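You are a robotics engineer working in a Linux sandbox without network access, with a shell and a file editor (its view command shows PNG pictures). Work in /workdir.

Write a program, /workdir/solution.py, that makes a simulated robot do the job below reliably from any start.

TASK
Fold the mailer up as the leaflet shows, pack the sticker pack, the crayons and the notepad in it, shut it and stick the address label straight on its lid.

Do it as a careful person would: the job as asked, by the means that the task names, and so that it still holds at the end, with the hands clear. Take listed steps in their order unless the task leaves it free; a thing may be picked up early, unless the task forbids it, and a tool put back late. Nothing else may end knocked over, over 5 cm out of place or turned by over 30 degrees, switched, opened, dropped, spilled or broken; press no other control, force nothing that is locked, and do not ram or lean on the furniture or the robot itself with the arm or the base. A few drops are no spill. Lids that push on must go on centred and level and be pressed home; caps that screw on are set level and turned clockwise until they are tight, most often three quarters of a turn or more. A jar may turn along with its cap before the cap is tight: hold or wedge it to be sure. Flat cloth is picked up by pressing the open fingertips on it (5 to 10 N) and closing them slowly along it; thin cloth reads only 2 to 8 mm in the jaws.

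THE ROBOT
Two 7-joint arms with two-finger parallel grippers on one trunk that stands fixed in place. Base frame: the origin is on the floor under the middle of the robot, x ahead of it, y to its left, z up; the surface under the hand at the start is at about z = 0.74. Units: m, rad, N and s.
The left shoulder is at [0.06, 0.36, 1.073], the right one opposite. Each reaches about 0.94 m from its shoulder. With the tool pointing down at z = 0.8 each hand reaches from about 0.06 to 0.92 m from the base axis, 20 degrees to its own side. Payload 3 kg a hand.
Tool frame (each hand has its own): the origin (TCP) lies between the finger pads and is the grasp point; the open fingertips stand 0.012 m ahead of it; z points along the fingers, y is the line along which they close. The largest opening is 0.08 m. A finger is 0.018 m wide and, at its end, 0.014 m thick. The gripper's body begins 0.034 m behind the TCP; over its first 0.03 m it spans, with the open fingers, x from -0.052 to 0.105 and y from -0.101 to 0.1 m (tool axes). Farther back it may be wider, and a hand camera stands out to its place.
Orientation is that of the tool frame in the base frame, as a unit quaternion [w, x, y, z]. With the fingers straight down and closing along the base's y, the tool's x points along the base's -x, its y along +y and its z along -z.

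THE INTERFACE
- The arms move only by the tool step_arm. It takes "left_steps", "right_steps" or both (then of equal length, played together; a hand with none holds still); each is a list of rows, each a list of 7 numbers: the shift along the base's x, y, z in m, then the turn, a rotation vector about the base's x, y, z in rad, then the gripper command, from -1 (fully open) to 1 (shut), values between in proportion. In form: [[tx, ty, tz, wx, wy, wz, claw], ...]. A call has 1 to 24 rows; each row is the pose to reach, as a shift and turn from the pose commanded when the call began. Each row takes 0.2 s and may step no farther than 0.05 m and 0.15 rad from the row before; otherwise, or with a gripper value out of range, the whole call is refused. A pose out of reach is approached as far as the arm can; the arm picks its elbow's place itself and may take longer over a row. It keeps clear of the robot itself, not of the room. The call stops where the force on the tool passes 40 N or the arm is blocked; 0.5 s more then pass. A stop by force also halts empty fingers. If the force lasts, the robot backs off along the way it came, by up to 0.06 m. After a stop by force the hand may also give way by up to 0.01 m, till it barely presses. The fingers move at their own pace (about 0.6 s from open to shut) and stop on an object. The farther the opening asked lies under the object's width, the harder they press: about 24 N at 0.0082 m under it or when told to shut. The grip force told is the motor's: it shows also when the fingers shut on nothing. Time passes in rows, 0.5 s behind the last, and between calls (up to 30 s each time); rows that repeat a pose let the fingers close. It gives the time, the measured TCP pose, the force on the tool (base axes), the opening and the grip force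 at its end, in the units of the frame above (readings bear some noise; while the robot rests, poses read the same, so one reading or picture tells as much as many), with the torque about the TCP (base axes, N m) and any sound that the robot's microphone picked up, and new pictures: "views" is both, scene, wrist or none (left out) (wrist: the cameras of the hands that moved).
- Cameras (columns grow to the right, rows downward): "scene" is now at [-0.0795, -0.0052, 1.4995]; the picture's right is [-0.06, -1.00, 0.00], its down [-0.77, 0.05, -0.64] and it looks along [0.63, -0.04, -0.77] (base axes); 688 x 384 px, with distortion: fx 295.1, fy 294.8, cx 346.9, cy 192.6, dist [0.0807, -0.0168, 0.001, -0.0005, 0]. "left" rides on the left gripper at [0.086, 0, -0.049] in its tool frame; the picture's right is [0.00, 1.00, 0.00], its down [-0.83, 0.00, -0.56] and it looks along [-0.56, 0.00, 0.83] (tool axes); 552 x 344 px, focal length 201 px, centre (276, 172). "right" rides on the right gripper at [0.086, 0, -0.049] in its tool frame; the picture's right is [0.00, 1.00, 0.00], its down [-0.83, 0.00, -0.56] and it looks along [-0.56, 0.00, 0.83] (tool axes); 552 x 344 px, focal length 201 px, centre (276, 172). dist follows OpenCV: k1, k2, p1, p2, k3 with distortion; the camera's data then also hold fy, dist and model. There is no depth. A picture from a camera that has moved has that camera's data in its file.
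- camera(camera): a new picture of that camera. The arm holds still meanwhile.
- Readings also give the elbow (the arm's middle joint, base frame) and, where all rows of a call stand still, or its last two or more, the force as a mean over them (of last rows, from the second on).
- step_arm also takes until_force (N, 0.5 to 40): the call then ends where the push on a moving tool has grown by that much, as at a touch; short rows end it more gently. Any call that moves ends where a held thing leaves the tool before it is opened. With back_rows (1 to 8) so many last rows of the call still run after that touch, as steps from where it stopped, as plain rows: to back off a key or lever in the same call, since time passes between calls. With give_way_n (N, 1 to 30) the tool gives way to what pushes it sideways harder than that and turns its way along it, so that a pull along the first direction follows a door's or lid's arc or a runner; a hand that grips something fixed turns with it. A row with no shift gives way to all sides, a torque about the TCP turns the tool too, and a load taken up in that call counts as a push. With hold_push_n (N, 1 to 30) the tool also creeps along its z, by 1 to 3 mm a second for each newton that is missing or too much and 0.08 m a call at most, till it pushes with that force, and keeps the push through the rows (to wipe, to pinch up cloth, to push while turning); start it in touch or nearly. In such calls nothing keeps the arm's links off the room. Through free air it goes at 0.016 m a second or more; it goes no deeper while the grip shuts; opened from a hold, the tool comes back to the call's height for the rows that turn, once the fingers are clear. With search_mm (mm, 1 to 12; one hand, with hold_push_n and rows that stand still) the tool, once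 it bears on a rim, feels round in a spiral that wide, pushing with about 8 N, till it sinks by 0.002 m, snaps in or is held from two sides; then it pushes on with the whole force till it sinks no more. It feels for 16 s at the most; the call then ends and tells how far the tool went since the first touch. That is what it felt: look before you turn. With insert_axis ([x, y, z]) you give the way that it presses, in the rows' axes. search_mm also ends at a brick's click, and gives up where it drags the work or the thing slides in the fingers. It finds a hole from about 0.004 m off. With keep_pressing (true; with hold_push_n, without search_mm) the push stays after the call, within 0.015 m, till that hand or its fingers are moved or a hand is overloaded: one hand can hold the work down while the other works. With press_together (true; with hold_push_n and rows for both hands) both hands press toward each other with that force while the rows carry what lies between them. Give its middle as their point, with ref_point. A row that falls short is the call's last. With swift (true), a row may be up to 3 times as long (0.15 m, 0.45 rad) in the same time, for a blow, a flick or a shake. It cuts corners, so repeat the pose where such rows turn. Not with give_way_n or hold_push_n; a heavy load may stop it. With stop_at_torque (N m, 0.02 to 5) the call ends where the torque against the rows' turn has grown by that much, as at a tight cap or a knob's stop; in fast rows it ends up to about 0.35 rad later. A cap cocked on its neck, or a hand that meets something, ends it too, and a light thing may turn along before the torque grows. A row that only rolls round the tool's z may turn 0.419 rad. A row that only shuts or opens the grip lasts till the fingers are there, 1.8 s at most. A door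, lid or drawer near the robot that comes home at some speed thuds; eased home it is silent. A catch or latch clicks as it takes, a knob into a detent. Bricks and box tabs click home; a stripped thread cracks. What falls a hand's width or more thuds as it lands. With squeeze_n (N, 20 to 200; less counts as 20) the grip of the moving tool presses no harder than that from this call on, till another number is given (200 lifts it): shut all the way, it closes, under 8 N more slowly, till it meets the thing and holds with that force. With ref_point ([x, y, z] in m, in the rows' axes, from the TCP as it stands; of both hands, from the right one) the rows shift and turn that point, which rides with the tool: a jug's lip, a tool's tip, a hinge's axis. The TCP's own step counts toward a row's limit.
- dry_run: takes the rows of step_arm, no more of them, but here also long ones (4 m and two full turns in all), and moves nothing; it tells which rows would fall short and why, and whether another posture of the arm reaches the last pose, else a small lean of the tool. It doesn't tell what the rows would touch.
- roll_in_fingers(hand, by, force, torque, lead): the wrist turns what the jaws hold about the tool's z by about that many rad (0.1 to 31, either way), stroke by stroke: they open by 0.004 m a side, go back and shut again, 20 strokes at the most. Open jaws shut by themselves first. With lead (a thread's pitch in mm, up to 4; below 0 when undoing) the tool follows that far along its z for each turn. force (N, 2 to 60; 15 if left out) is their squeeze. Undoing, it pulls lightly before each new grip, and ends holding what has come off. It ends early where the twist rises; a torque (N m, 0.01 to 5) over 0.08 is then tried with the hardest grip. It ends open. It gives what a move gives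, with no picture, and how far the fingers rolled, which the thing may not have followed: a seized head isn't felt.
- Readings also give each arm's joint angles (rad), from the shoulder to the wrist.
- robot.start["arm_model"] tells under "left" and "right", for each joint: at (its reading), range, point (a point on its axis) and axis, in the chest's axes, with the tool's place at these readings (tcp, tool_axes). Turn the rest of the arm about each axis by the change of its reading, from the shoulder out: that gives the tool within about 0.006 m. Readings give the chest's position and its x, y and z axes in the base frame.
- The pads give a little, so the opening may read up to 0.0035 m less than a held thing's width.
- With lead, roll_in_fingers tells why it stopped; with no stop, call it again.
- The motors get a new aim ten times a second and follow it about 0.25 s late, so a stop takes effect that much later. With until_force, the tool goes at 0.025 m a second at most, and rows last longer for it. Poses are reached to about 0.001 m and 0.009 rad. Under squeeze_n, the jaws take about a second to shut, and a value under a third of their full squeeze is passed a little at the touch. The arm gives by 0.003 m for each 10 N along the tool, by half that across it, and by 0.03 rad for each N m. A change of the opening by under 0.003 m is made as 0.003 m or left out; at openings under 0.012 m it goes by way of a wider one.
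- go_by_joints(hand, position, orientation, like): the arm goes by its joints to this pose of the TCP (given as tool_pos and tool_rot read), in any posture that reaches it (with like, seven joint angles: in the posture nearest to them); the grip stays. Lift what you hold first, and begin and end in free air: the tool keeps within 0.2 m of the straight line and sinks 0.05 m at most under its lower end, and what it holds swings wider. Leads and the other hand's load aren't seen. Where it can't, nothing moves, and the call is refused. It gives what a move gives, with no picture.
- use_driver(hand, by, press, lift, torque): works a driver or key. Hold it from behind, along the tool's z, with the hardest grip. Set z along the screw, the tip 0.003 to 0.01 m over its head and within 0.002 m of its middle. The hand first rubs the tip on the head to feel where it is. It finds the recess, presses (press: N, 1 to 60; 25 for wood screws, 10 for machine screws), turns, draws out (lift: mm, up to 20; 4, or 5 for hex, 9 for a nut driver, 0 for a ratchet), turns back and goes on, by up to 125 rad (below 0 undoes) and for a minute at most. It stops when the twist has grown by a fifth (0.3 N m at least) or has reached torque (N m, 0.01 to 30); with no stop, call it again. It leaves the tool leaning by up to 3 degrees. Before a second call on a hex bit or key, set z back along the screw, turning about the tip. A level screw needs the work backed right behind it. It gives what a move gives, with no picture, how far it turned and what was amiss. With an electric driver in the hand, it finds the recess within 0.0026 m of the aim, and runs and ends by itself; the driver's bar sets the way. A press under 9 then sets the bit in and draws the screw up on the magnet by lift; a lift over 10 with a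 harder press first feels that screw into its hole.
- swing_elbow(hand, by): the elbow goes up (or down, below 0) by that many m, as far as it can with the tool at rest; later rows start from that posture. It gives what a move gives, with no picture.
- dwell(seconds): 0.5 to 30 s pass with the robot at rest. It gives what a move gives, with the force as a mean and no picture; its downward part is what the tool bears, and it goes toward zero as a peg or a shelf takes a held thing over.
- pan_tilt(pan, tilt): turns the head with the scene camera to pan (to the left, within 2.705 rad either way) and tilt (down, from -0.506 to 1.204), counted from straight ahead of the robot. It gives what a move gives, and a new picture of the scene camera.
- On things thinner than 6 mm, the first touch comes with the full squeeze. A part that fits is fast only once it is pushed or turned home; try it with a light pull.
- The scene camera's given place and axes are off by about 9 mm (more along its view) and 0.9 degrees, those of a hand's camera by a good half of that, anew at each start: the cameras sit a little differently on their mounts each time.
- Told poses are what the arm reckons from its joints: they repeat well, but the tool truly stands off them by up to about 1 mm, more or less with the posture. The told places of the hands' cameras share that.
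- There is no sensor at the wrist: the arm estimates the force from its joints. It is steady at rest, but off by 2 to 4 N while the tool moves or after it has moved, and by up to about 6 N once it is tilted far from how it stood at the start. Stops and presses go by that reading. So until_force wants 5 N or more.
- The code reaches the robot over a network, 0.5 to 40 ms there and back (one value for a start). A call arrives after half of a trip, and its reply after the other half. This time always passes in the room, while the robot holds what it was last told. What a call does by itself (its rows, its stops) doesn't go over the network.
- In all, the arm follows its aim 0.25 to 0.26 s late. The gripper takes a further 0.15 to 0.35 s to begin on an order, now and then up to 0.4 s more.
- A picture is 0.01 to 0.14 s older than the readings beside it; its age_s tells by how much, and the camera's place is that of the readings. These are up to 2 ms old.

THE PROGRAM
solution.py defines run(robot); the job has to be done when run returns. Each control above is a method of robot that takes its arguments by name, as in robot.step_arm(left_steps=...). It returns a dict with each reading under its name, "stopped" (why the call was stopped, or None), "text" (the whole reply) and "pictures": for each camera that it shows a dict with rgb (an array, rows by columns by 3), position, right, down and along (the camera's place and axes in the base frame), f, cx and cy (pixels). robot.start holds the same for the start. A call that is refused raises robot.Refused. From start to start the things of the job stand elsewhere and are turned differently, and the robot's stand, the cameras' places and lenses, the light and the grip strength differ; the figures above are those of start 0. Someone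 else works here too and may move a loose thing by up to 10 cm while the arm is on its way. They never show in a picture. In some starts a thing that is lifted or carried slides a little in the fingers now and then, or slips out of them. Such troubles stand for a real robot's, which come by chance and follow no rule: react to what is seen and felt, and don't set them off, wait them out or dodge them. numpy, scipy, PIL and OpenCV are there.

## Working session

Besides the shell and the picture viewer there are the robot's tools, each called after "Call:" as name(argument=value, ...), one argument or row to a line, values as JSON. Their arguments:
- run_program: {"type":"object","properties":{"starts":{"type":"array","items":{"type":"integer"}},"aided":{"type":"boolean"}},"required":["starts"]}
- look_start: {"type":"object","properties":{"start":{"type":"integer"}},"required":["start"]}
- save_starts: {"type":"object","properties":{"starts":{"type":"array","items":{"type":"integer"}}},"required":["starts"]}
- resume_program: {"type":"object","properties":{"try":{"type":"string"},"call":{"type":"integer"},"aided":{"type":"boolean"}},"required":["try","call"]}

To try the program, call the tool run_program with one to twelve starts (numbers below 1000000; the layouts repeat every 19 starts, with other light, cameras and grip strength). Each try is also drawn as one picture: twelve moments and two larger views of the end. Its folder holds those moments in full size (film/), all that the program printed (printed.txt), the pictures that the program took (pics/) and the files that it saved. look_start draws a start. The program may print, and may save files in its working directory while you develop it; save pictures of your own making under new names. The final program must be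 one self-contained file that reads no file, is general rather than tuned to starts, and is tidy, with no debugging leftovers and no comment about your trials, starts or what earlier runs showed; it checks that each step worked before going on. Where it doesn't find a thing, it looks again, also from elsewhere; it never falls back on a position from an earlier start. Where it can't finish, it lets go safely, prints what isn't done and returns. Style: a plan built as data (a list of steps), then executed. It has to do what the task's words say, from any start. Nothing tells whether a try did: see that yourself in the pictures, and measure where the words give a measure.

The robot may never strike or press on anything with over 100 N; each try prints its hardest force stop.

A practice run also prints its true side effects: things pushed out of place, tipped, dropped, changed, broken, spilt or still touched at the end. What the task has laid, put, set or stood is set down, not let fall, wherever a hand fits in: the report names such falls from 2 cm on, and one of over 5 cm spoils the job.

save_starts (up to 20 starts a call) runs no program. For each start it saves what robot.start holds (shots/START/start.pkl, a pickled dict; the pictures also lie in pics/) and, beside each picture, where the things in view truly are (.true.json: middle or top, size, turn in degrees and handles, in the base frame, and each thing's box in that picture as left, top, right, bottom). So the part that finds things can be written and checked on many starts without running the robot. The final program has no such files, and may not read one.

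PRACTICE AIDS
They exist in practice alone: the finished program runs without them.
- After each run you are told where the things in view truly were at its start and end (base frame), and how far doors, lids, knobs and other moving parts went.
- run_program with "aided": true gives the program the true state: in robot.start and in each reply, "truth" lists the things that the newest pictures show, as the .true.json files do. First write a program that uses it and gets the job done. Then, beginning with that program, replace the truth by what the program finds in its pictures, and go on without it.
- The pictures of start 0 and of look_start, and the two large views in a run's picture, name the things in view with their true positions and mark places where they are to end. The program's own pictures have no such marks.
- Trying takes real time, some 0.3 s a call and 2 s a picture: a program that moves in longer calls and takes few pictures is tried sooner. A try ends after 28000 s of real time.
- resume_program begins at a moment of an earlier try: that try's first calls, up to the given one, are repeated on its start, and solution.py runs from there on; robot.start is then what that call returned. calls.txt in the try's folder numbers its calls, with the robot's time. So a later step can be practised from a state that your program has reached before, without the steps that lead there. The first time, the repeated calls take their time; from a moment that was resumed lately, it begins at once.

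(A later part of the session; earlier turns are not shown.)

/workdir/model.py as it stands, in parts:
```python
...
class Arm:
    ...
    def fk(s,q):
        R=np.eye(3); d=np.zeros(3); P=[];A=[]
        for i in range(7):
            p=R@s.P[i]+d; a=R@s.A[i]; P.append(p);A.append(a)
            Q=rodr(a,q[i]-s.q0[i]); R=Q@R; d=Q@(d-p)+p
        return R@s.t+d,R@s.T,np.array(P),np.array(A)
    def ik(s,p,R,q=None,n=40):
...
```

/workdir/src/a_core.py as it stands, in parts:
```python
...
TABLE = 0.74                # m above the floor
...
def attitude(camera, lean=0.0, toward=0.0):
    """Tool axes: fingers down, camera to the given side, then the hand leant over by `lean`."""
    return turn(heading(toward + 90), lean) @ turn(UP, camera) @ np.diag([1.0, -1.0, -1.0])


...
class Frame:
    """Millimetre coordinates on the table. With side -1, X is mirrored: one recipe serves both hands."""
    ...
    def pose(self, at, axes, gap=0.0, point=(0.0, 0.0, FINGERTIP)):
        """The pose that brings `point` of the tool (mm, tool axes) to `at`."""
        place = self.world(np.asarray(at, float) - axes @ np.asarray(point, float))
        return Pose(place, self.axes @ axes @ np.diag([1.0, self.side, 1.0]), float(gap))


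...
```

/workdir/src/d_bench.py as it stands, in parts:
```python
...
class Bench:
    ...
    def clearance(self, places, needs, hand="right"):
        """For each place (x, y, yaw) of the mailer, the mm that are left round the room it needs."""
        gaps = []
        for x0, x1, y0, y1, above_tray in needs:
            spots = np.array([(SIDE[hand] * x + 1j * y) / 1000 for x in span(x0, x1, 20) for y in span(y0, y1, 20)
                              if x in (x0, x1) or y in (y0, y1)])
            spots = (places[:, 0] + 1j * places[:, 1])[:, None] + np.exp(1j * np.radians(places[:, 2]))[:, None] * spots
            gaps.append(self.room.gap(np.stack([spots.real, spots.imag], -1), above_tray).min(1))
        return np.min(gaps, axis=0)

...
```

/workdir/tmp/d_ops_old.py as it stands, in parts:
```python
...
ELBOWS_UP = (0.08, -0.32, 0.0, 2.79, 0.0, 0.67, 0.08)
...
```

```bash
cd /workdir && cat offline.py model.py harness.py build.sh rr.sh tmp/t.py vt.py viz.py tmp/foot.py
```

```text
import sys,json,glob; sys.path.insert(0,'/workdir')
import model
exec(''.join(open(f).read() for f in ['src/a_core.py','src/b_model.py']+sorted(glob.glob('src/[c-f]_*.py'))))
EDGE=[.29,.44,.29,.34,.29,.24,.34,.34,.34,.29,.34,.34,.34,.39,.29,.24,.29,.29,.39]
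WALL=[.72,.82,.78,.77,.71,.64,.72,.69,.65,.73,.69,.68,.66,.86,.75,.64,.68,.66,.71]
def layout(s):
    T={t['name']:t for f in glob.glob(f'shots/{s}/pics/*.true.json') for t in json.load(open(f))['things']}
    st,lb=T['sticker pack'],T['address label']
    tray=('tray',np.array([*st['centre'][:2],.751]),turn(UP,st['yaw']),np.array([.08,.12,.011]))
    R=turn(UP,lb['yaw']); fd=('feeder',np.array([*lb['centre'][:2],.7775])+R[:,1]*.029,R,np.array([.06,.072,.0385]))
    leaf=('leaflet',np.array([EDGE[s]+.47,-.05,.89]),np.eye(3),np.array([.03,.25,.15]))
    wall=('wall',np.array([.3,WALL[s]+.05,1.]),np.eye(3),np.array([2,.05,1.]))
    return T,[tray,fd,leaf,wall]
def panel_boxes(frame,bends):
    out=[]; P=fold(bends)
    for n,p in PANELS.items():
        A,b=P[n]; L=[(p.outline.min(0),p.outline.max(0))]; g=np.sign(p.pivot[0])
        if 'wing' in n: L=[((87,165),(136,210)),((87,143),(122,218)),((87,125),(104,226))]
        if 'ear' in n: e=np.sign(p.pivot[1]); L=[((95,62*e),(150,102*e)),((95,62*e),(130,114*e))]
        for lo,hi in L:
            lo,hi=(np.array(v,float)*(g if len(L)>1 else 1,1) for v in (lo,hi))
            out.append(('m '+n,frame.world(A@np.array([*(lo+hi)/2,1.5])+b),frame.axes@A,np.array([*abs(hi-lo)/2,1.5])/1000))
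    return out
class TrueRoom(Room):
    def __init__(s,obst,edge):
        cells=s.CORNER+s.CELL*np.stack(np.mgrid[:230,:400],-1); occ=[]
        for n,c,R,h in obst[:3]: occ.append((np.abs((cells-c[:2])@R[:2,:2])<h[:2]).all(-1))
        s.gaps=[1000*s.CELL*(distance_transform_edt(~o)-distance_transform_edt(o)) for o in (occ[0]|occ[1]|occ[2],occ[1]|occ[2])]
class Dry(Job):
    def __init__(s,start):
        s.T,obst=layout(start); s.fake=model.Fake(start,obst); s.fake.edge=EDGE[start]; s.obst=obst
        Job.__init__(s,s.fake); s.fake.chains=s.arms.chains; s.edge=EDGE[start]; m=s.T['mailer']; s.mailer=Frame([*m['centre'][:2],.74],m['yaw'])
        s.hide=(); s.fake.extra=lambda:[b for b in panel_boxes(s.mailer,s.bends) if b[0][2:] not in s.hide]; s.places=[]; s.op=''
        for name in ('slide','take_hold','carry','let_go','fold_back_ear','fold_front_ear','raise_side','square_back_wall','roll_side','pick_item','locate'):
            def wrapped(*a,_f=getattr(s,name),_n=name,**k):
                old=s.fake.tag; s.fake.tag=s.op+'>'+_n
                if _n in('slide','carry'): s.places.append(f'{a[0].origin[0]:.2f},{a[0].origin[1]:.2f},{wrap(a[0].yaw+90):.0f}'); extra=s.fake.extra; s.fake.extra=None
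                r=_f(*a,**k); s.fake.tag=old
                if _n in('slide','carry'): s.fake.extra=extra
                if _n=='slide': s.mailer=a[0]
                if _n=='fold_back_ear' and s.bends['back wall']<86: s.bends['back wall']=72
                return r
            setattr(s,name,wrapped)
    def look(s,*c): return []
    def approach(s,routes,**o): s.arms.move(routes,**o)
    def locate(s,*g): s.park()
    def seek_item(s,name,views=()): t=s.T[name]; s.items[name]=Frame([*t['centre'][:2],t['centre'][2]+t['size'][2]/2],t['yaw']-90)
    def seek_label(s,views=()): t=s.T['address label']; s.label=Frame(t['centre'],t['yaw'])
    def require_packed(s,name): s.arms.go("left", s.item_grip(s.mailer, (-260, -50, 120), WIDEST)); s.locate()
    def survey(s):
        s.arms.move({h:[s.lookout(h,0)] for h in HANDS}); s.set_elbows(); square=Frame(s.mailer.origin,-90)
        for at,camera in (((140,-70,240),-60),((140,30,180),10)): s.arms.move({h:[square.of(h).pose(at,attitude(camera),WIDEST)] for h in HANDS},rest=2)
        for n in ITEMS: s.seek_item(n)
        s.seek_label(); s.room=TrueRoom(s.obst,s.edge)
    def play(s,plan,first=0):
        for k,step in enumerate(plan,first):
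            s.op=s.fake.tag=f'{k}'; (s.survey if k==0 else lambda:step.action(s))()
            if step.check: step.check(s)
PLAN=[p._replace(check=call(lambda j,n=p.what[9:]:j.require_packed(n))) if p.what.startswith('pack') else p._replace(check=lambda j:j.locate()) if p.check is Job.locate else p for p in PLAN] if globals().get('DRY') else PLAN
def swung(pose,deg,h='right'):
    """joints for pose with the elbow swung outward by about deg"""
    a=model.Arm(h); q,e=a.ik(pose.place,pose.axes,np.array(ELBOWS_UP),100)
    def ang(q):
        P=a.fk(q)[2]; u=P[4]-P[1]; u/=np.linalg.norm(u); up=UP-u*u[2]; up/=np.linalg.norm(up); out=np.cross(u,up)*SIDE[h]
        return np.degrees(np.arctan2((P[3]-P[1])@out,(P[3]-P[1])@up))
    for i in range(400):
        d=deg-ang(q)
        if abs(d)<.5: break
        t,T,P,A=a.fk(q); J=np.vstack([np.cross(A,t-P).T,A.T]); n=np.linalg.svd(J)[2][-1]
        n*=np.sign((ang(q+1e-3*n)-ang(q))*d); q,e=a.ik(pose.place,pose.axes,q+n*min(.05,abs(d)/100),3)
    return q,a.fk(q)[2][3]
"""Offline stand-in for the robot: kinematics and clearances only."""
import numpy as np, pickle
from scipy.spatial.transform import Rotation as Rot
START=pickle.load(open('/workdir/shots/0/start.pkl','rb'))
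CH=np.array([0,0,1.073])
def rodr(a,t):
    K=np.array([[0,-a[2],a[1]],[a[2],0,-a[0]],[-a[1],a[0],0]]); return np.eye(3)+np.sin(t)*K+(1-np.cos(t))*K@K
class Arm:
    def __init__(s,h):
        m=START['arm_model'][h]; s.h=h
        s.q0=np.array(m['at']); s.lim=np.array(m['range']); s.P=np.array(m['point'])+CH
        s.A=np.array(m['axis']); s.A/=np.linalg.norm(s.A,axis=1)[:,None]
        s.t=np.array(m['tcp'])+CH; s.T=Rot.from_matrix(np.array(m['tool_axes']).T).as_matrix(); s.q=s.q0.copy()
    def fk(s,q):
        R=np.eye(3); d=np.zeros(3); P=[];A=[]
        for i in range(7):
            p=R@s.P[i]+d; a=R@s.A[i]; P.append(p);A.append(a)
            Q=rodr(a,q[i]-s.q0[i]); R=Q@R; d=Q@(d-p)+p
        return R@s.t+d,R@s.T,np.array(P),np.array(A)
    def ik(s,p,R,q=None,n=40):
        q=(s.q if q is None else q).copy()
        for it in range(n):
            t,T,P,A=s.fk(q); e=np.r_[p-t,0.3*Rot.from_matrix(R@T.T).as_rotvec()]
            J=np.vstack([np.cross(A,t-P).T,0.3*A.T])
            lo=q-s.lim[:,0]; hi=s.lim[:,1]-q
            push=np.clip(0.25-lo,0,1)-np.clip(0.25-hi,0,1)
            if np.linalg.norm(e)<2e-4 and it>=3: break
            w=np.ones(7)
            for k in range(3):
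                Jw=J*w; Ji=Jw.T@np.linalg.inv(Jw@Jw.T+1e-5*np.eye(6))
                dq=w*(Ji@e)+(w*((np.eye(7)-Ji@Jw)@(push*0.4)) if it<6 else 0)
                bad=((q+dq<s.lim[:,0])|(q+dq>s.lim[:,1]))&(w>0)&(np.minimum(lo,hi)<1e-3)
                if not bad.any(): break
                w[bad]=0
            m=np.abs(dq).max()
            q=np.clip(q+dq*min(1,0.25/max(m,1e-9)),s.lim[:,0],s.lim[:,1])
        t,T,P,A=s.fk(q)
        return q,np.linalg.norm(np.r_[p-t,0.3*Rot.from_matrix(R@T.T).as_rotvec()])
    def capsules(s):
        t,T,P,A=s.fk(s.q); z=T[:,2]; tip=t+0.012*z
        y5=A[5]*(1 if s.h=='right' else -1); w=P[4]; f=A[4]*np.sign(A[4]@(w-P[3]))
        e5=w-0.384*f; j7=tip-0.219*z
        return [('upper',P[0],P[2],.075),('elbow',P[3]-.06*A[3],P[3]+.06*A[3],.062),('fore',e5,w-.22*f,.062),
                ('bar',w-.2*f+.04*y5,w+.09*y5,.04),('cap',w+.07*y5,w,.05),('l6',w,j7,.048),('j7',tip-.19*z,tip-.258*z,.045),('l7',tip-.155*z,tip-.16*z,.05)]
def hand_boxes(w):
    """(name, centre, half) in the tool frame, m"""
    B=[('slab',(0,0,-46),(20,104,12)),('slab',(0,0,-88),(30,104,30)),('box',(-40,0,-73),(12,17,23)),('cam',(97,0,-73),(20,21,22)),('strut',(42,0,-98),(14,6,8)),('strut',(68,0,-86),(14,6,8))]
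    for g in (1,-1): B+=[('finger',(0,g*(w/2+7),2),(9,7,10)),('finger',(0,g*(w/2+12),-21),(9,12,13))]
    return [(n,np.array(c)/1000,np.array(h)/1000) for n,c,h in B]
def box_points(c,h):
    g=[np.linspace(-a,a,max(2,int(2*a/0.012)+1)) for a in h]
    P=np.stack(np.meshgrid(*g,indexing='ij'),-1).reshape(-1,3); return c+P[(np.abs(np.abs(P)-h)<1e-9).sum(1)>=1]
_cache={}
def hand_points(w):
    k=int(round(w/4))*4
    if k not in _cache:
        L=[(n,box_points(c,h)) for n,c,h in hand_boxes(k)]
        _cache[k]=(np.vstack([p for n,p in L]),np.concatenate([[n]*len(p) for n,p in L]))
    return _cache[k]
def sd_box(P,c,h):
    d=np.abs(P-c)-h; return np.linalg.norm(np.maximum(d,0),axis=-1)+np.minimum(d.max(-1),0)
def sd_cap(P,a,b,r):
    u=b-a; t=np.clip((P-a)@u/(u@u),0,1); return np.linalg.norm(P-a-t[:,None]*u,axis=1)-r
class Fake:
    class Refused(Exception): pass
    def __init__(s,start=0,obstacles=()):
        st=pickle.load(open(f'/workdir/shots/{start}/start.pkl','rb')); s.start=st
        s.arm={h:Arm(h) for h in ('left','right')}; s.w={h:80 for h in s.arm}; s.p={};s.R={}
        for h,a in s.arm.items():
            a.q=np.array(st[h+'_joint angles']); s.p[h],s.R[h]=a.fk(a.q)[:2]
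        s.obst=list(obstacles)+[('stand',np.array([-.03,0,.64]),np.eye(3),np.array([.2,.6,.1]))]
        s.t=0; s.worst={}; s.tag=''; s.extra=None; s.trace=[]
    def cloud(s,h):
        P,n=hand_points(s.w[h]); P=P@s.R[h].T+s.p[h]; r=np.zeros(len(P)); caps=s.arm[h].capsules()
        C=np.vstack([np.linspace(a,b,6) for _,a,b,_ in caps])
        return np.vstack([P,C]),np.r_[r,np.repeat([c[3] for c in caps],6)],np.r_[n,np.repeat([c[0] for c in caps],6)],caps
    def note(s,kind,v,what):
        k=(s.tag,kind)
        if k not in s.worst or v<s.worst[k][0]: s.worst[k]=(v,what)
    def check(s,moved):
        C={h:s.cloud(h) for h in s.arm}
        P,r,n,_=C['left']; Q=(P-s.p['right'])@s.R['right']
        for name,d in [(m,sd_box(Q,c,h)) for m,c,h in hand_boxes(s.w['right'])]+[(m,sd_cap(P,a,b,q)) for m,a,b,q in C['right'][3]]:
            i=np.argmin(d-r); s.note('arms',1000*(d-r)[i],f'{n[i]}/{name}')
        for h in moved:
            P,r,n,_=C[h]; body=n!='finger'
            on=P[:,0]>s.edge; z=np.where(on&body,P[:,2]-r-.74,1); i=np.argmin(z); s.note('table',1000*z[i],f'{h[0]} {n[i]}')
            for name,c,R,half in s.obst+(s.extra() if s.extra else []):
                d=sd_box((P-c)@R,0,half)-r
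                if name.startswith('m '): d=np.where(body,d,1)
                if name=='stand': d=np.where((n=='upper'),1,d)
                i=np.argmin(d); s.note('mailer' if name.startswith('m ') else 'room',1000*d[i],f'{h[0]} {n[i]}/{name}')
    edge=0.24
    def reply(s):
        r={'stopped':None,'text':'','time':round(s.t,1),'pictures':{}}
        for h in s.arm:
            r[h+'_tool_pos']=s.p[h].copy(); r[h+'_tool_rot']=np.roll(Rot.from_matrix(s.R[h]).as_quat(),1)
            r[h+'_wrist_force']=np.zeros(3); r[h+'_opening']=max(3,s.w[h]+(10 if round(s.w[h],3) in(40,36) else 0))/1000; r[h+'_joint angles']=s.arm[h].q.copy(); r[h+'_elbow']=s.arm[h].fk(s.arm[h].q)[2][3]
        return r
    def step_arm(s,left_steps=None,right_steps=None,**k):
        rows={h:r for h,r in (('left',left_steps),('right',right_steps)) if r}; base={h:(s.p[h],s.R[h]) for h in rows}
        for i in range(len(next(iter(rows.values())))):
            change=False
            for h,r in rows.items():
                if i and r[i]==r[i-1]: continue
                change=True
                s.p[h]=base[h][0]+r[i][:3]; s.R[h]=Rot.from_rotvec(r[i][3:6]).as_matrix()@base[h][1]; s.w[h]=(1-r[i][6])*40
                a=s.arm[h]; a.q,e=a.ik(s.p[h],s.R[h]); m=np.minimum(a.q-a.lim[:,0],a.lim[:,1]-a.q)
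                s.note('reach',np.degrees(m.min()) if e<1e-3 else -1000*e,f'{h[0]} j{m.argmin()+1}')
            if change: s.check(rows); s.note('elbow',640-1000*s.arm['left'].fk(s.arm['left'].q)[2][3][1],'')
            s.t+=.2
        s.t+=.5; return s.reply()
    def go_by_joints(s,hand,position,orientation,like=None):
        a=s.arm[hand]; p=np.array(position); R=Rot.from_quat(np.roll(orientation,-1)).as_matrix()
        q,e=a.ik(p,R,np.array(like),200); q0=a.q.copy()
        for t in np.linspace(0,1,8)[1:]:
            a.q=q0+(q-q0)*t; s.p[hand],s.R[hand]=a.fk(a.q)[:2]; s.check([hand])
        s.p[hand],s.R[hand]=p,R; s.t+=3; return s.reply()
    def swing_elbow(s,hand,by):
        a=s.arm[hand]; c=s.chains[hand]
        if abs(c.swing(a.q))>10: a.q=swung(a,c,10*np.sign(c.swing(a.q)))
        s.t+=2; s.swings=getattr(s,'swings',0)+1; return s.reply()
    def dwell(s,seconds): s.t+=seconds; return s.reply()
    def report(s,limits=dict(reach=3,arms=15,table=6,room=10,mailer=3,elbow=160),everything=False):
        out=[]
        for tag in dict.fromkeys(k[0] for k in s.worst):
            L=[f'{k[1]} {v[0]:.0f} ({v[1]})' for k,v in s.worst.items() if k[0]==tag and (everything or v[0]<limits[k[1]])]
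            if L: out.append(f'{tag}: '+', '.join(L))
        return out
def swung(a,c,deg):
    q=a.q.copy(); p,R=a.fk(q)[:2]
    for i in range(200):
        d=deg-c.swing(q)
        if abs(d)<.7: break
        t,T,P,A=a.fk(q); n=np.linalg.svd(np.vstack([np.cross(A,t-P).T,A.T]))[2][-1]
        n*=np.sign((c.swing(q+1e-3*n)-c.swing(q))*d); q2=q+n*.03
        if np.any((q2<a.lim[:,0]+.03)|(q2>a.lim[:,1]-.03)): break
        q=q2
    return a.ik(p,R,q)[0]
"""Practice only: logging, truth instead of vision, offline checks."""
import json,glob,sys
class Counting:
    def __init__(s,robot,log): s._r=robot; s.n=0; s._log=log; s.start=robot.start; s.Refused=robot.Refused
    def __getattr__(s,k):
        f=getattr(s._r,k)
        def g(**a):
            r=f(**a); s.n+=1; s._log(k,a,r); return r
        return g
class Aided:
    quiet=False; joints=(); cams=('scene','left','right'); watch=()
    def begin(s,robot,first=0):
        s.logf=open('log.txt','w'); s.arms.robot=Counting(robot,s.logcall); s.arms.robot.n=first; s.T={}; s.absorb(robot.start)
    def log(s,*a): print(*a,file=s.logf,flush=True)
    def state(s,r=None):
        old=s.arms.reply; s.arms.reply=r or old
        f=lambda v:','.join(f'{x:.0f}' for x in v); m=s.mailer or Frame([0,0,.74],-90)
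        o=' | '.join(f"{h[0]} {f(m.local(s.arms.tip(h)))} F {f(s.arms.force(h)@m.axes)} o{s.arms.opening(h):.0f} e{100*abs(s.arms.reply[h+'_elbow'][1]):.0f}" for h in HANDS)
        s.arms.reply=old; return o
    def logcall(s,k,a,r):
        t=r.get('text',''); extra=[l for l in t.split('\n') if l.strip() and not l.startswith(('time','left_','right_','chest','head pan','stopped','stops so far')) and 'joints allow' not in l and 'icture' not in l]
        if k in('camera','dry_run'): return
        s.emax=max(getattr(s,'emax',0),r['left_elbow'][1])
        if s.joints: s.log('     ',s.arms.robot.n,k,round(r['time'],1),*[f"{np.round(r[h+'_joint angles'],1)} {s.arms.chains[h].swing(np.array(r[h+'_joint angles'])):.0f} y{r[h+'_elbow'][1]:.2f}" for h in s.joints])
        if k=='swing_elbow': return
        if extra or r.get('stopped') or not s.quiet: s.log(s.arms.robot.n,f"t={r['time']:.0f}",s.state(r),(r.get('stopped') or '')[:70],' '.join(extra)[:200])
    def absorb(s,r):
        T=r.get('truth') or []
        if isinstance(T,dict): T=T.get('things',T)
        s.seen={t['name']:t for t in T}; s.T.update(s.seen)
    def note(s,tag,cams=None):
        seen={}
        for c in cams or s.cams: s.absorb(s.arms.robot.camera(camera=c)); seen.update(s.seen)
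        o=[]
        if 'mailer back wall' not in seen and 'mailer' in seen:
            m=seen['mailer']; F=Frame(m['centre'],m['yaw'])
            for n in ('mailer left back ear','mailer right back ear','mailer lid'):
                if n in seen and 'pivot' in seen[n]:
                    p=F.local(seen[n]['pivot']); o.append(f"bw~{np.degrees(np.arctan2(p[2],p[1]-59)):.0f}")
        for n,t in seen.items():
            if 'now' in t and abs(t['now'])>1.4: o.append(f"{''.join(w[0] for w in n.split()[1:]).upper()}={t['now']:.0f}")
            elif (n=='mailer' or n in s.watch) and s.mailer: o.append(f"[{n} {np.round(s.mailer.local(t['centre'])).astype(int)} yaw {wrap(t['yaw']-s.mailer.yaw):.0f} tilt {t['tilt']}]" if 'yaw' in t else f"[{n} {np.round(s.mailer.local(t['centre']))}]")
        s.log(f'  #{s.arms.robot.n} {tag}:',' '.join(o),'|',s.state(),f"emax {getattr(s,'emax',0):.2f}"); s.emax=0
    def locate(s,tag='locate'):
        s.note(tag)
        m=s.T['mailer']; s.mailer=Frame([*m['centre'][:2],.74],m['yaw'])
        s.bends={n[7:]:t['now'] for n,t in s.T.items() if 'now' in t}
#!/bin/bash
# build.sh probe.py : sources + harness + a practice run()
cd /workdir; cat src/a_core.py src/b_model.py $(ls src/c_*.py 2>/dev/null) src/d_*.py harness.py $1 > solution.py; python3 -m py_compile solution.py
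#!/bin/bash
# rr.sh pattern cols scale logskip
cd /workdir; python3 show.py - "${1:--}" ${2:-3} ${3:-0.8} ${5:-0} ${6:-999}; tail -n +${4:-1} $(ls -d runs/* | tail -1)/log.txt; date +%T
DRY=1
exec(open('offline.py').read())
import time
for s in map(int,sys.argv[1:]):
    d=Dry(s); t0=time.time()
    try: d.play(PLAN)
    except Trouble as t: print('TROUBLE',d.fake.tag,t)
    print('==',s,f'edge {d.edge} sim {d.fake.t:.0f}s real {time.time()-t0:.0f}s',' | '.join(d.places))
    print('\n'.join('   '+l for l in d.fake.report(dict(reach=2,arms=0,table=5,room=6,mailer=0,elbow=150))))
exec(open('offline.py').read())
import time,os,viz
def views_of(run,first=1,last=9999,mounts=None):
    out=[]
    for f in sorted(glob.glob(f'runs/{run}*/pics/*.png' if '/' not in run else run+'/pics/*.png')):
        n,c=os.path.basename(f)[:-4].split('_')
        if first<=int(n)<=last: v=View(c,viz.loadpic(f[:-4]),(mounts or {}).get(c,np.zeros(6))); v.n=int(n); out.append(v)
    return out
def draw(views,frame,bends,cols=4,scale=1,out='tmp/a.png',extra=None):
    ims=[]
    for v in views:
        S=3; im=cv2.resize(np.clip(v.rgb,0,255).astype(np.uint8)[:,:,::-1],None,fx=S,fy=S,interpolation=cv2.INTER_CUBIC)
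        P=lambda p:tuple(int(x) for x in np.clip((p+.5)*S-.5,-9999,9999))
        if frame:
            o=Outline(v,frame,bends,3); px=v.project(place_points(frame,fold(bends),o.numbers,o.points))
            for p,d in zip(px,o.offsets): cv2.circle(im,P(p),2,(0,160,0) if abs(d)<1.2 else (255,0,0),-1)
        for p in (v.project(np.array(extra)) if extra is not None else ()): cv2.circle(im,P(p),3,(0,0,255),-1)
        if v.camera=='scene':
            c=np.array(P(v.project(frame.world((0,60,60)) if frame else np.array([.5,0,.74])))); c=np.clip(c-(414,258),0,None); im=im[c[1]:c[1]+516,c[0]:c[0]+828]
        else: im=im[::-1,::-1]
        ims.append(cv2.resize(im,(int(552*scale),int(344*scale)),interpolation=cv2.INTER_AREA))
    while len(ims)%cols: ims.append(np.zeros_like(ims[0]))
    cv2.imwrite(out,np.vstack([np.hstack(ims[i:i+cols]) for i in range(0,len(ims),cols)]))
import cv2, json, numpy as np
def loadpic(base):
    c=json.load(open(base+'.json')); c={k:(np.array(v) if isinstance(v,list) else v) for k,v in c.items()}
    c['rgb']=cv2.imread(base+'.png')[:,:,::-1].copy(); return c
def project(c,P):
    d=np.asarray(P,float)-c['position']; z=d@c['along']; x=d@c['right']/z; y=d@c['down']/z
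    if 'dist' in c:
        k1,k2,p1,p2,k3=c['dist']; r=x*x+y*y; g=1+k1*r+k2*r*r+k3*r**3
        x,y=x*g+2*p1*x*y+p2*(r+2*x*x), y*g+p1*(r+2*y*y)+2*p2*x*y
    return np.stack([c['cx']+c['f']*x, c['cy']+c.get('fy',c['f'])*y],-1)
def rectify(c,o,yaw,xr,yr,res,z):
    xs=np.arange(xr[0],xr[1],res); ys=np.arange(yr[1],yr[0],-res)
    X,Y=np.meshgrid(xs,ys); ca,sa=np.cos(yaw),np.sin(yaw)
    P=np.stack([o[0]+ca*X-sa*Y,o[1]+sa*X+ca*Y,np.full_like(X,z)],-1)
    uv=project(c,P).astype(np.float32)
    return cv2.remap(c['rgb'],uv[...,0],uv[...,1],cv2.INTER_CUBIC)
def ray(c,uv):
    uv=np.asarray(uv,float); x=(uv[...,0]-c['cx'])/c['f']; y=(uv[...,1]-c['cy'])/c.get('fy',c['f'])
    if 'dist' in c:
        k1,k2,p1,p2,k3=c['dist']; x0,y0=x,y
        for _ in range(8):
            r=x*x+y*y; g=1+k1*r+k2*r*r+k3*r**3
            x,y=(x0-2*p1*x*y-p2*(r+2*x*x))/g,(y0-p1*(r+2*y*y)-2*p2*x*y)/g
    return x[...,None]*c['right']+y[...,None]*c['down']+c['along']
def back(c,uv,z):
    d=ray(c,uv); return c['position']+d*((z-c['position'][2])/d[...,2])[...,None]
exec(open('offline.py').read())
import pickle
G=np.arange(-500,501,10)
def sweep(fn):
    d=Dry(0); d.mailer=Frame([.467,0,.74],-90); d.bends={'front wall':81,'back wall':45,'lid':9}
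    d.do('park'); d.do('set_elbows',ELBOWS_UP); H=np.full((101,101),999.)
    def check(moved):
        for h in moved:
            P,r,n,_=d.fake.cloud(h); L=d.mailer.local(P); z=L[:,2]-1000*r
            k=(z<130)&(np.abs(L[:,:2]).max(1)<495); I=np.round((L[k,:2]+500)/10).astype(int); np.minimum.at(H,(I[:,0],I[:,1]),z[k])
    d.fake.check=check
    try: fn(d)
    except Trouble: pass
    return H
ops={'hold':lambda d:d.hold_side_down('right'),'bw':lambda d:d.raise_back_wall('right'),'back ear':lambda d:d.fold_back_ear('right'),'front ear':lambda d:d.fold_front_ear('right'),
 'take':lambda d:d.take_front_wall('right'),'side':lambda d:d.raise_side('right'),'roll':lambda d:d.roll_side('right'),'startbw':lambda d:d.start_back_wall('right'),'fw':lambda d:d.raise_front_wall('right')}
M={k:sweep(f) for k,f in ops.items()}; pickle.dump(M,open('tmp/foot.pkl','wb'))
for k,H in M.items():
    for z in (30,83):
        I=np.argwhere(H<z); I=I[G[I[:,0]]>200]
        if len(I): print(k,z,'X to',G[I[:,0]].max(),'Y',G[I[:,1]].min(),G[I[:,1]].max(), 'far part Y',*[f(G[I[G[I[:,0]]>G[I[:,0]].max()-40,1]]) for f in (min,max)])
import matplotlib; matplotlib.use('Agg'); import matplotlib.pyplot as plt
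fig,ax=plt.subplots(4,5,figsize=(20,11))
for s,a in zip(range(19),ax.flat):
    T,ob=layout(s)
    for n,c,R,h in ob[:3]:
        C=np.array([c+R@(h*[i,j,0]) for i,j in ((1,1),(1,-1),(-1,-1),(-1,1),(1,1))]); a.plot(-C[:,1],C[:,0])
    m=T['mailer']; F=Frame([*m['centre'][:2],.74],m['yaw'])
    for p in PANELS.values(): W=F.world(np.c_[p.outline,np.zeros(len(p.outline))]); a.fill(-W[:,1],W[:,0],c='pink')
    a.axhline(EDGE[s],c='k'); a.set_title(s); a.set_xlim(-.65,.65); a.set_ylim(.15,.95); a.set_aspect(1); a.grid()
plt.tight_layout(); plt.savefig('tmp/a.png',dpi=80)
```

View /workdir/start0/pics/000_scene.png

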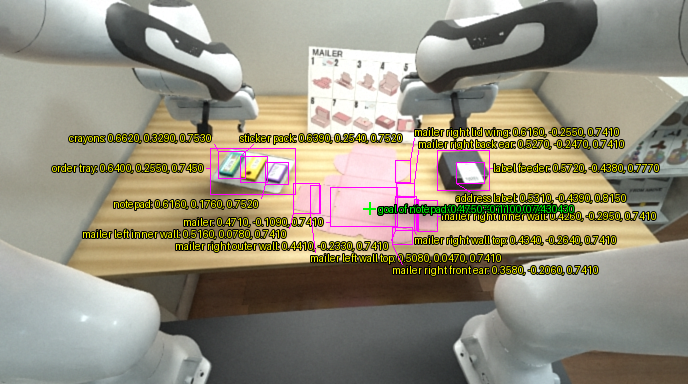

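```bash
cd /workdir && python3 - <<'E'
import re
p='src/d_bench.py'; s=open(p).read()
s=s.replace("""        gaps = []
        for x0""","""        gaps = [np.full(len(places), np.inf)]
        for x0""")
open(p,'w').write(s)
E
time python3 tmp/t.py 0
```

```text
== 0 edge 0.29 sim 534s real 12s 0.38,-0.04,0 | 0.46,-0.03,5 | 0.44,-0.03,10 | 0.46,0.00,5 | 0.47,0.00,0 | 0.45,-0.11,-20
   1: reach 0 (r j4), room 0 (l slab/tray)
   2: reach 0 (l j4), mailer -1 (l slab/m left front ear)
   2>locate: reach 1 (l j4), elbow 98 ()
   3: reach 1 (l j3), arms -3 (bar/bar), mailer -36 (r l7/m tuck flap)
   4>take_hold: reach 0 (l j4), elbow 78 ()
   4>fold_back_ear: mailer -9 (r cap/m tuck flap)
   5>locate: elbow 57 ()
   5>fold_back_ear: reach 1 (l j3), arms -13 (bar/cap)
   6>locate: elbow 149 ()
   6>raise_side: table 5 (l slab)
   6>roll_side: mailer -1 (l slab/m left inner wall)
   7>raise_side: table 5 (r slab)
   7>roll_side: arms -14 (bar/bar), mailer -1 (r slab/m right inner wall)
   9>pick_item: room -10 (l finger/tray)
   9: mailer -1 (l slab/m left front ear)
   9>locate: elbow 126 ()
   10>pick_item: room -10 (l finger/tray)
   10: mailer -1 (l slab/m right wall top)
   10>locate: elbow 136 ()
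   11>pick_item: room -10 (l finger/tray)
   11>locate: elbow 132 ()
   12>locate: reach 0 (r j4)
real	0m12.829s
user	0m12.853s
sys	0m0.159s
```

```bash
cd /workdir && cat tmp/d_ops_old.py | sed -n 1,80p; python3 - <<'E'
exec(open('offline.py').read())
a=model.Arm('left'); print(np.round(a.lim,2))
for x in (.36,.40,.44,.48):
  for y in (.27,.35,.43):
    o=[]
    for cam in (-50,-90,-20,0):
        F=Frame((x,y,TABLE),-90,-1); p=F.pose((0,0,200),attitude(cam),80)
        q,e=a.ik(p.place,p.axes,np.array(ELBOWS_UP),100); o.append(f'{q[3]:.2f} ey{a.fk(q)[2][3][1]:.2f}')
    print(x,y,o)
E
```

```text
# ---------------------------------------------------------------- folding

INWARD, AHEAD, OUTWARD, BEHIND = 180.0, 90.0, 0.0, 270.0     # bearings in a hand's own frame
ELBOWS_UP = (0.08, -0.32, 0.0, 2.79, 0.0, 0.67, 0.08)
ELBOWS_OUT = (1.19, -0.73, -1.19, 2.72, -0.86, 0.95, 0.71)
GX, GL, EAR, RL, UPTO = 80, 0, 170, 0, 75
SET_TIME = 25.0             # s that a crease is held over-bent, so that it stays folded


class Folder:
    """The hand movements of the job. `self.mailer` is the frame of the blank's base."""

    def __init__(self, robot):
        self.arms = Arms(robot)
        self.mailer = None
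        self.bends = {}
        self.edge = None

    def parked(self, hand):
        _, middle, table = self.mailer.origin
        y = min(middle - 0.33, -0.33) if hand == "right" else np.clip(middle + 0.33, 0.3, 0.4)
        return Frame((0.43, y, table), -90).pose((0, 0, 190), attitude(BEHIND))

    def park(self, *hands):
        self.arms.move({hand: [self.parked(hand)] for hand in hands or HANDS})

    def set_elbows(self, joints):
        for hand in HANDS:
            self.arms.take_posture(hand, joints)

    def press(self, hand, pose, newtons):
        """Sets the fingers down on the card at `pose` and leans on it."""
        self.arms.go(hand, raised(pose, 5))
        self.arms.go(hand, raised(pose, -GIVE * newtons), pace=4, rest=1)

    # -- sliding the flat blank

    def slide_blank(self, goal, reach=120.0):
        """One stroke of both hands, pressed on the blank, toward the goal frame."""
        arms, start = self.arms, self.mailer
        angle = np.clip(wrap(goal.yaw - start.yaw), -60, 60)
        bearing = start.yaw
        def fingers(hand, share, height):
            frame = Frame(start.origin + (goal.origin - start.origin) * share, bearing + angle * share).of(hand)
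            return frame.pose((reach, 0, height), attitude(OUTWARD, 12, OUTWARD))
        arms.move({hand: [fingers(hand, 0, 70), fingers(hand, 0, 9)] for hand in HANDS})
        arms.move({hand: [fingers(hand, 0, 1)] for hand in HANDS}, pace=3, rest=1)
        arms.move({hand: [fingers(hand, share, 1) for share in span(0, 1, 0.125)] for hand in HANDS}, pace=5)
        arms.move({hand: [fingers(hand, 1, 70)] for hand in HANDS})

    # -- the back wall

    def lid_shelf(self, hand, angle, aside=0.0):
        """The pose of an open hand whose lower finger carries the tuck flap, with the back wall bent by `angle`."""
        along = np.array([0, np.cos(np.radians(angle)), np.sin(np.radians(angle))])
        at = np.array([58 + aside, 59, -20]) + 205 * along
        return self.mailer.of(hand).pose(at, attitude(BEHIND, 48, OUTWARD), WIDEST, (0, -WIDEST / 2, FINGERTIP))

    def lid_pusher(self, hand, angle, aside=0.0, gap=0.0):
        """The pose of a finger behind the lid, with the back wall bent by `angle`."""
        radius = np.interp(angle, [90, 135], [200, 120])
        axes = attitude(BEHIND, np.interp(angle, [90, 135], [42, 22]), np.interp(angle, [80, 125], [0, 90]))
        along, normal = (np.array([0, np.cos(a), np.sin(a)]) for a in np.radians([angle, angle + 90]))
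        at = np.array([np.interp(angle, [80, 115], [58, 0]) + aside, 59, 1.5]) + radius * along - (1.5 + gap) * normal
        return self.mailer.of(hand).pose(at, axes, point=leading_corner(axes, normal))

    def hold_side_down(self, hand):
        holder = self.mailer.of(hand).pose((188, 0, CARD), attitude(OUTWARD), gap=70)
        self.arms.go(hand, raised(holder, 110))
        self.press(hand, holder, 16)

    def release_side(self, hand):
        self.arms.go(hand, raised(self.arms.aim[hand], 110))

    def start_back_wall(self, hand):
        arms, helper = self.arms, OTHER[hand]
        frame = self.mailer.of(helper)
        tipper = frame.pose((20, -113, 0), attitude(BEHIND))
[[-2.86  2.86]
 [-1.73  1.73]
 [-2.86  2.86]
 [ 0.1   3.04]
 [-2.86  2.86]
 [-0.58  3.12]
 [-3.65  2.08]]
0.36 0.27 ['2.95 ey0.39', '2.95 ey0.37', '2.95 ey0.40', '2.95 ey0.41']
0.36 0.35 ['2.99 ey0.39', '2.99 ey0.37', '2.98 ey0.41', '2.98 ey0.42']
0.36 0.43 ['2.96 ey0.38', '2.96 ey0.36', '2.96 ey0.40', '2.95 ey0.41']
0.4 0.27 ['2.84 ey0.37', '2.84 ey0.36', '2.84 ey0.39', '2.84 ey0.39']
0.4 0.35 ['2.87 ey0.38', '2.87 ey0.37', '2.87 ey0.40', '2.87 ey0.40']
0.4 0.43 ['2.85 ey0.39', '2.85 ey0.37', '2.85 ey0.40', '2.84 ey0.41']
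0.44 0.27 ['2.72 ey0.36', '2.72 ey0.35', '2.72 ey0.37', '2.72 ey0.38']
0.44 0.35 ['2.75 ey0.37', '2.75 ey0.36', '2.75 ey0.38', '2.75 ey0.39']
0.44 0.43 ['2.73 ey0.38', '2.73 ey0.37', '2.73 ey0.39', '2.73 ey0.40']
0.48 0.27 ['2.60 ey0.36', '2.60 ey0.35', '2.60 ey0.36', '2.60 ey0.36']
0.48 0.35 ['2.63 ey0.37', '2.63 ey0.36', '2.63 ey0.37', '2.63 ey0.38']
0.48 0.43 ['2.61 ey0.38', '2.61 ey0.37', '2.61 ey0.38', '2.61 ey0.39']
```

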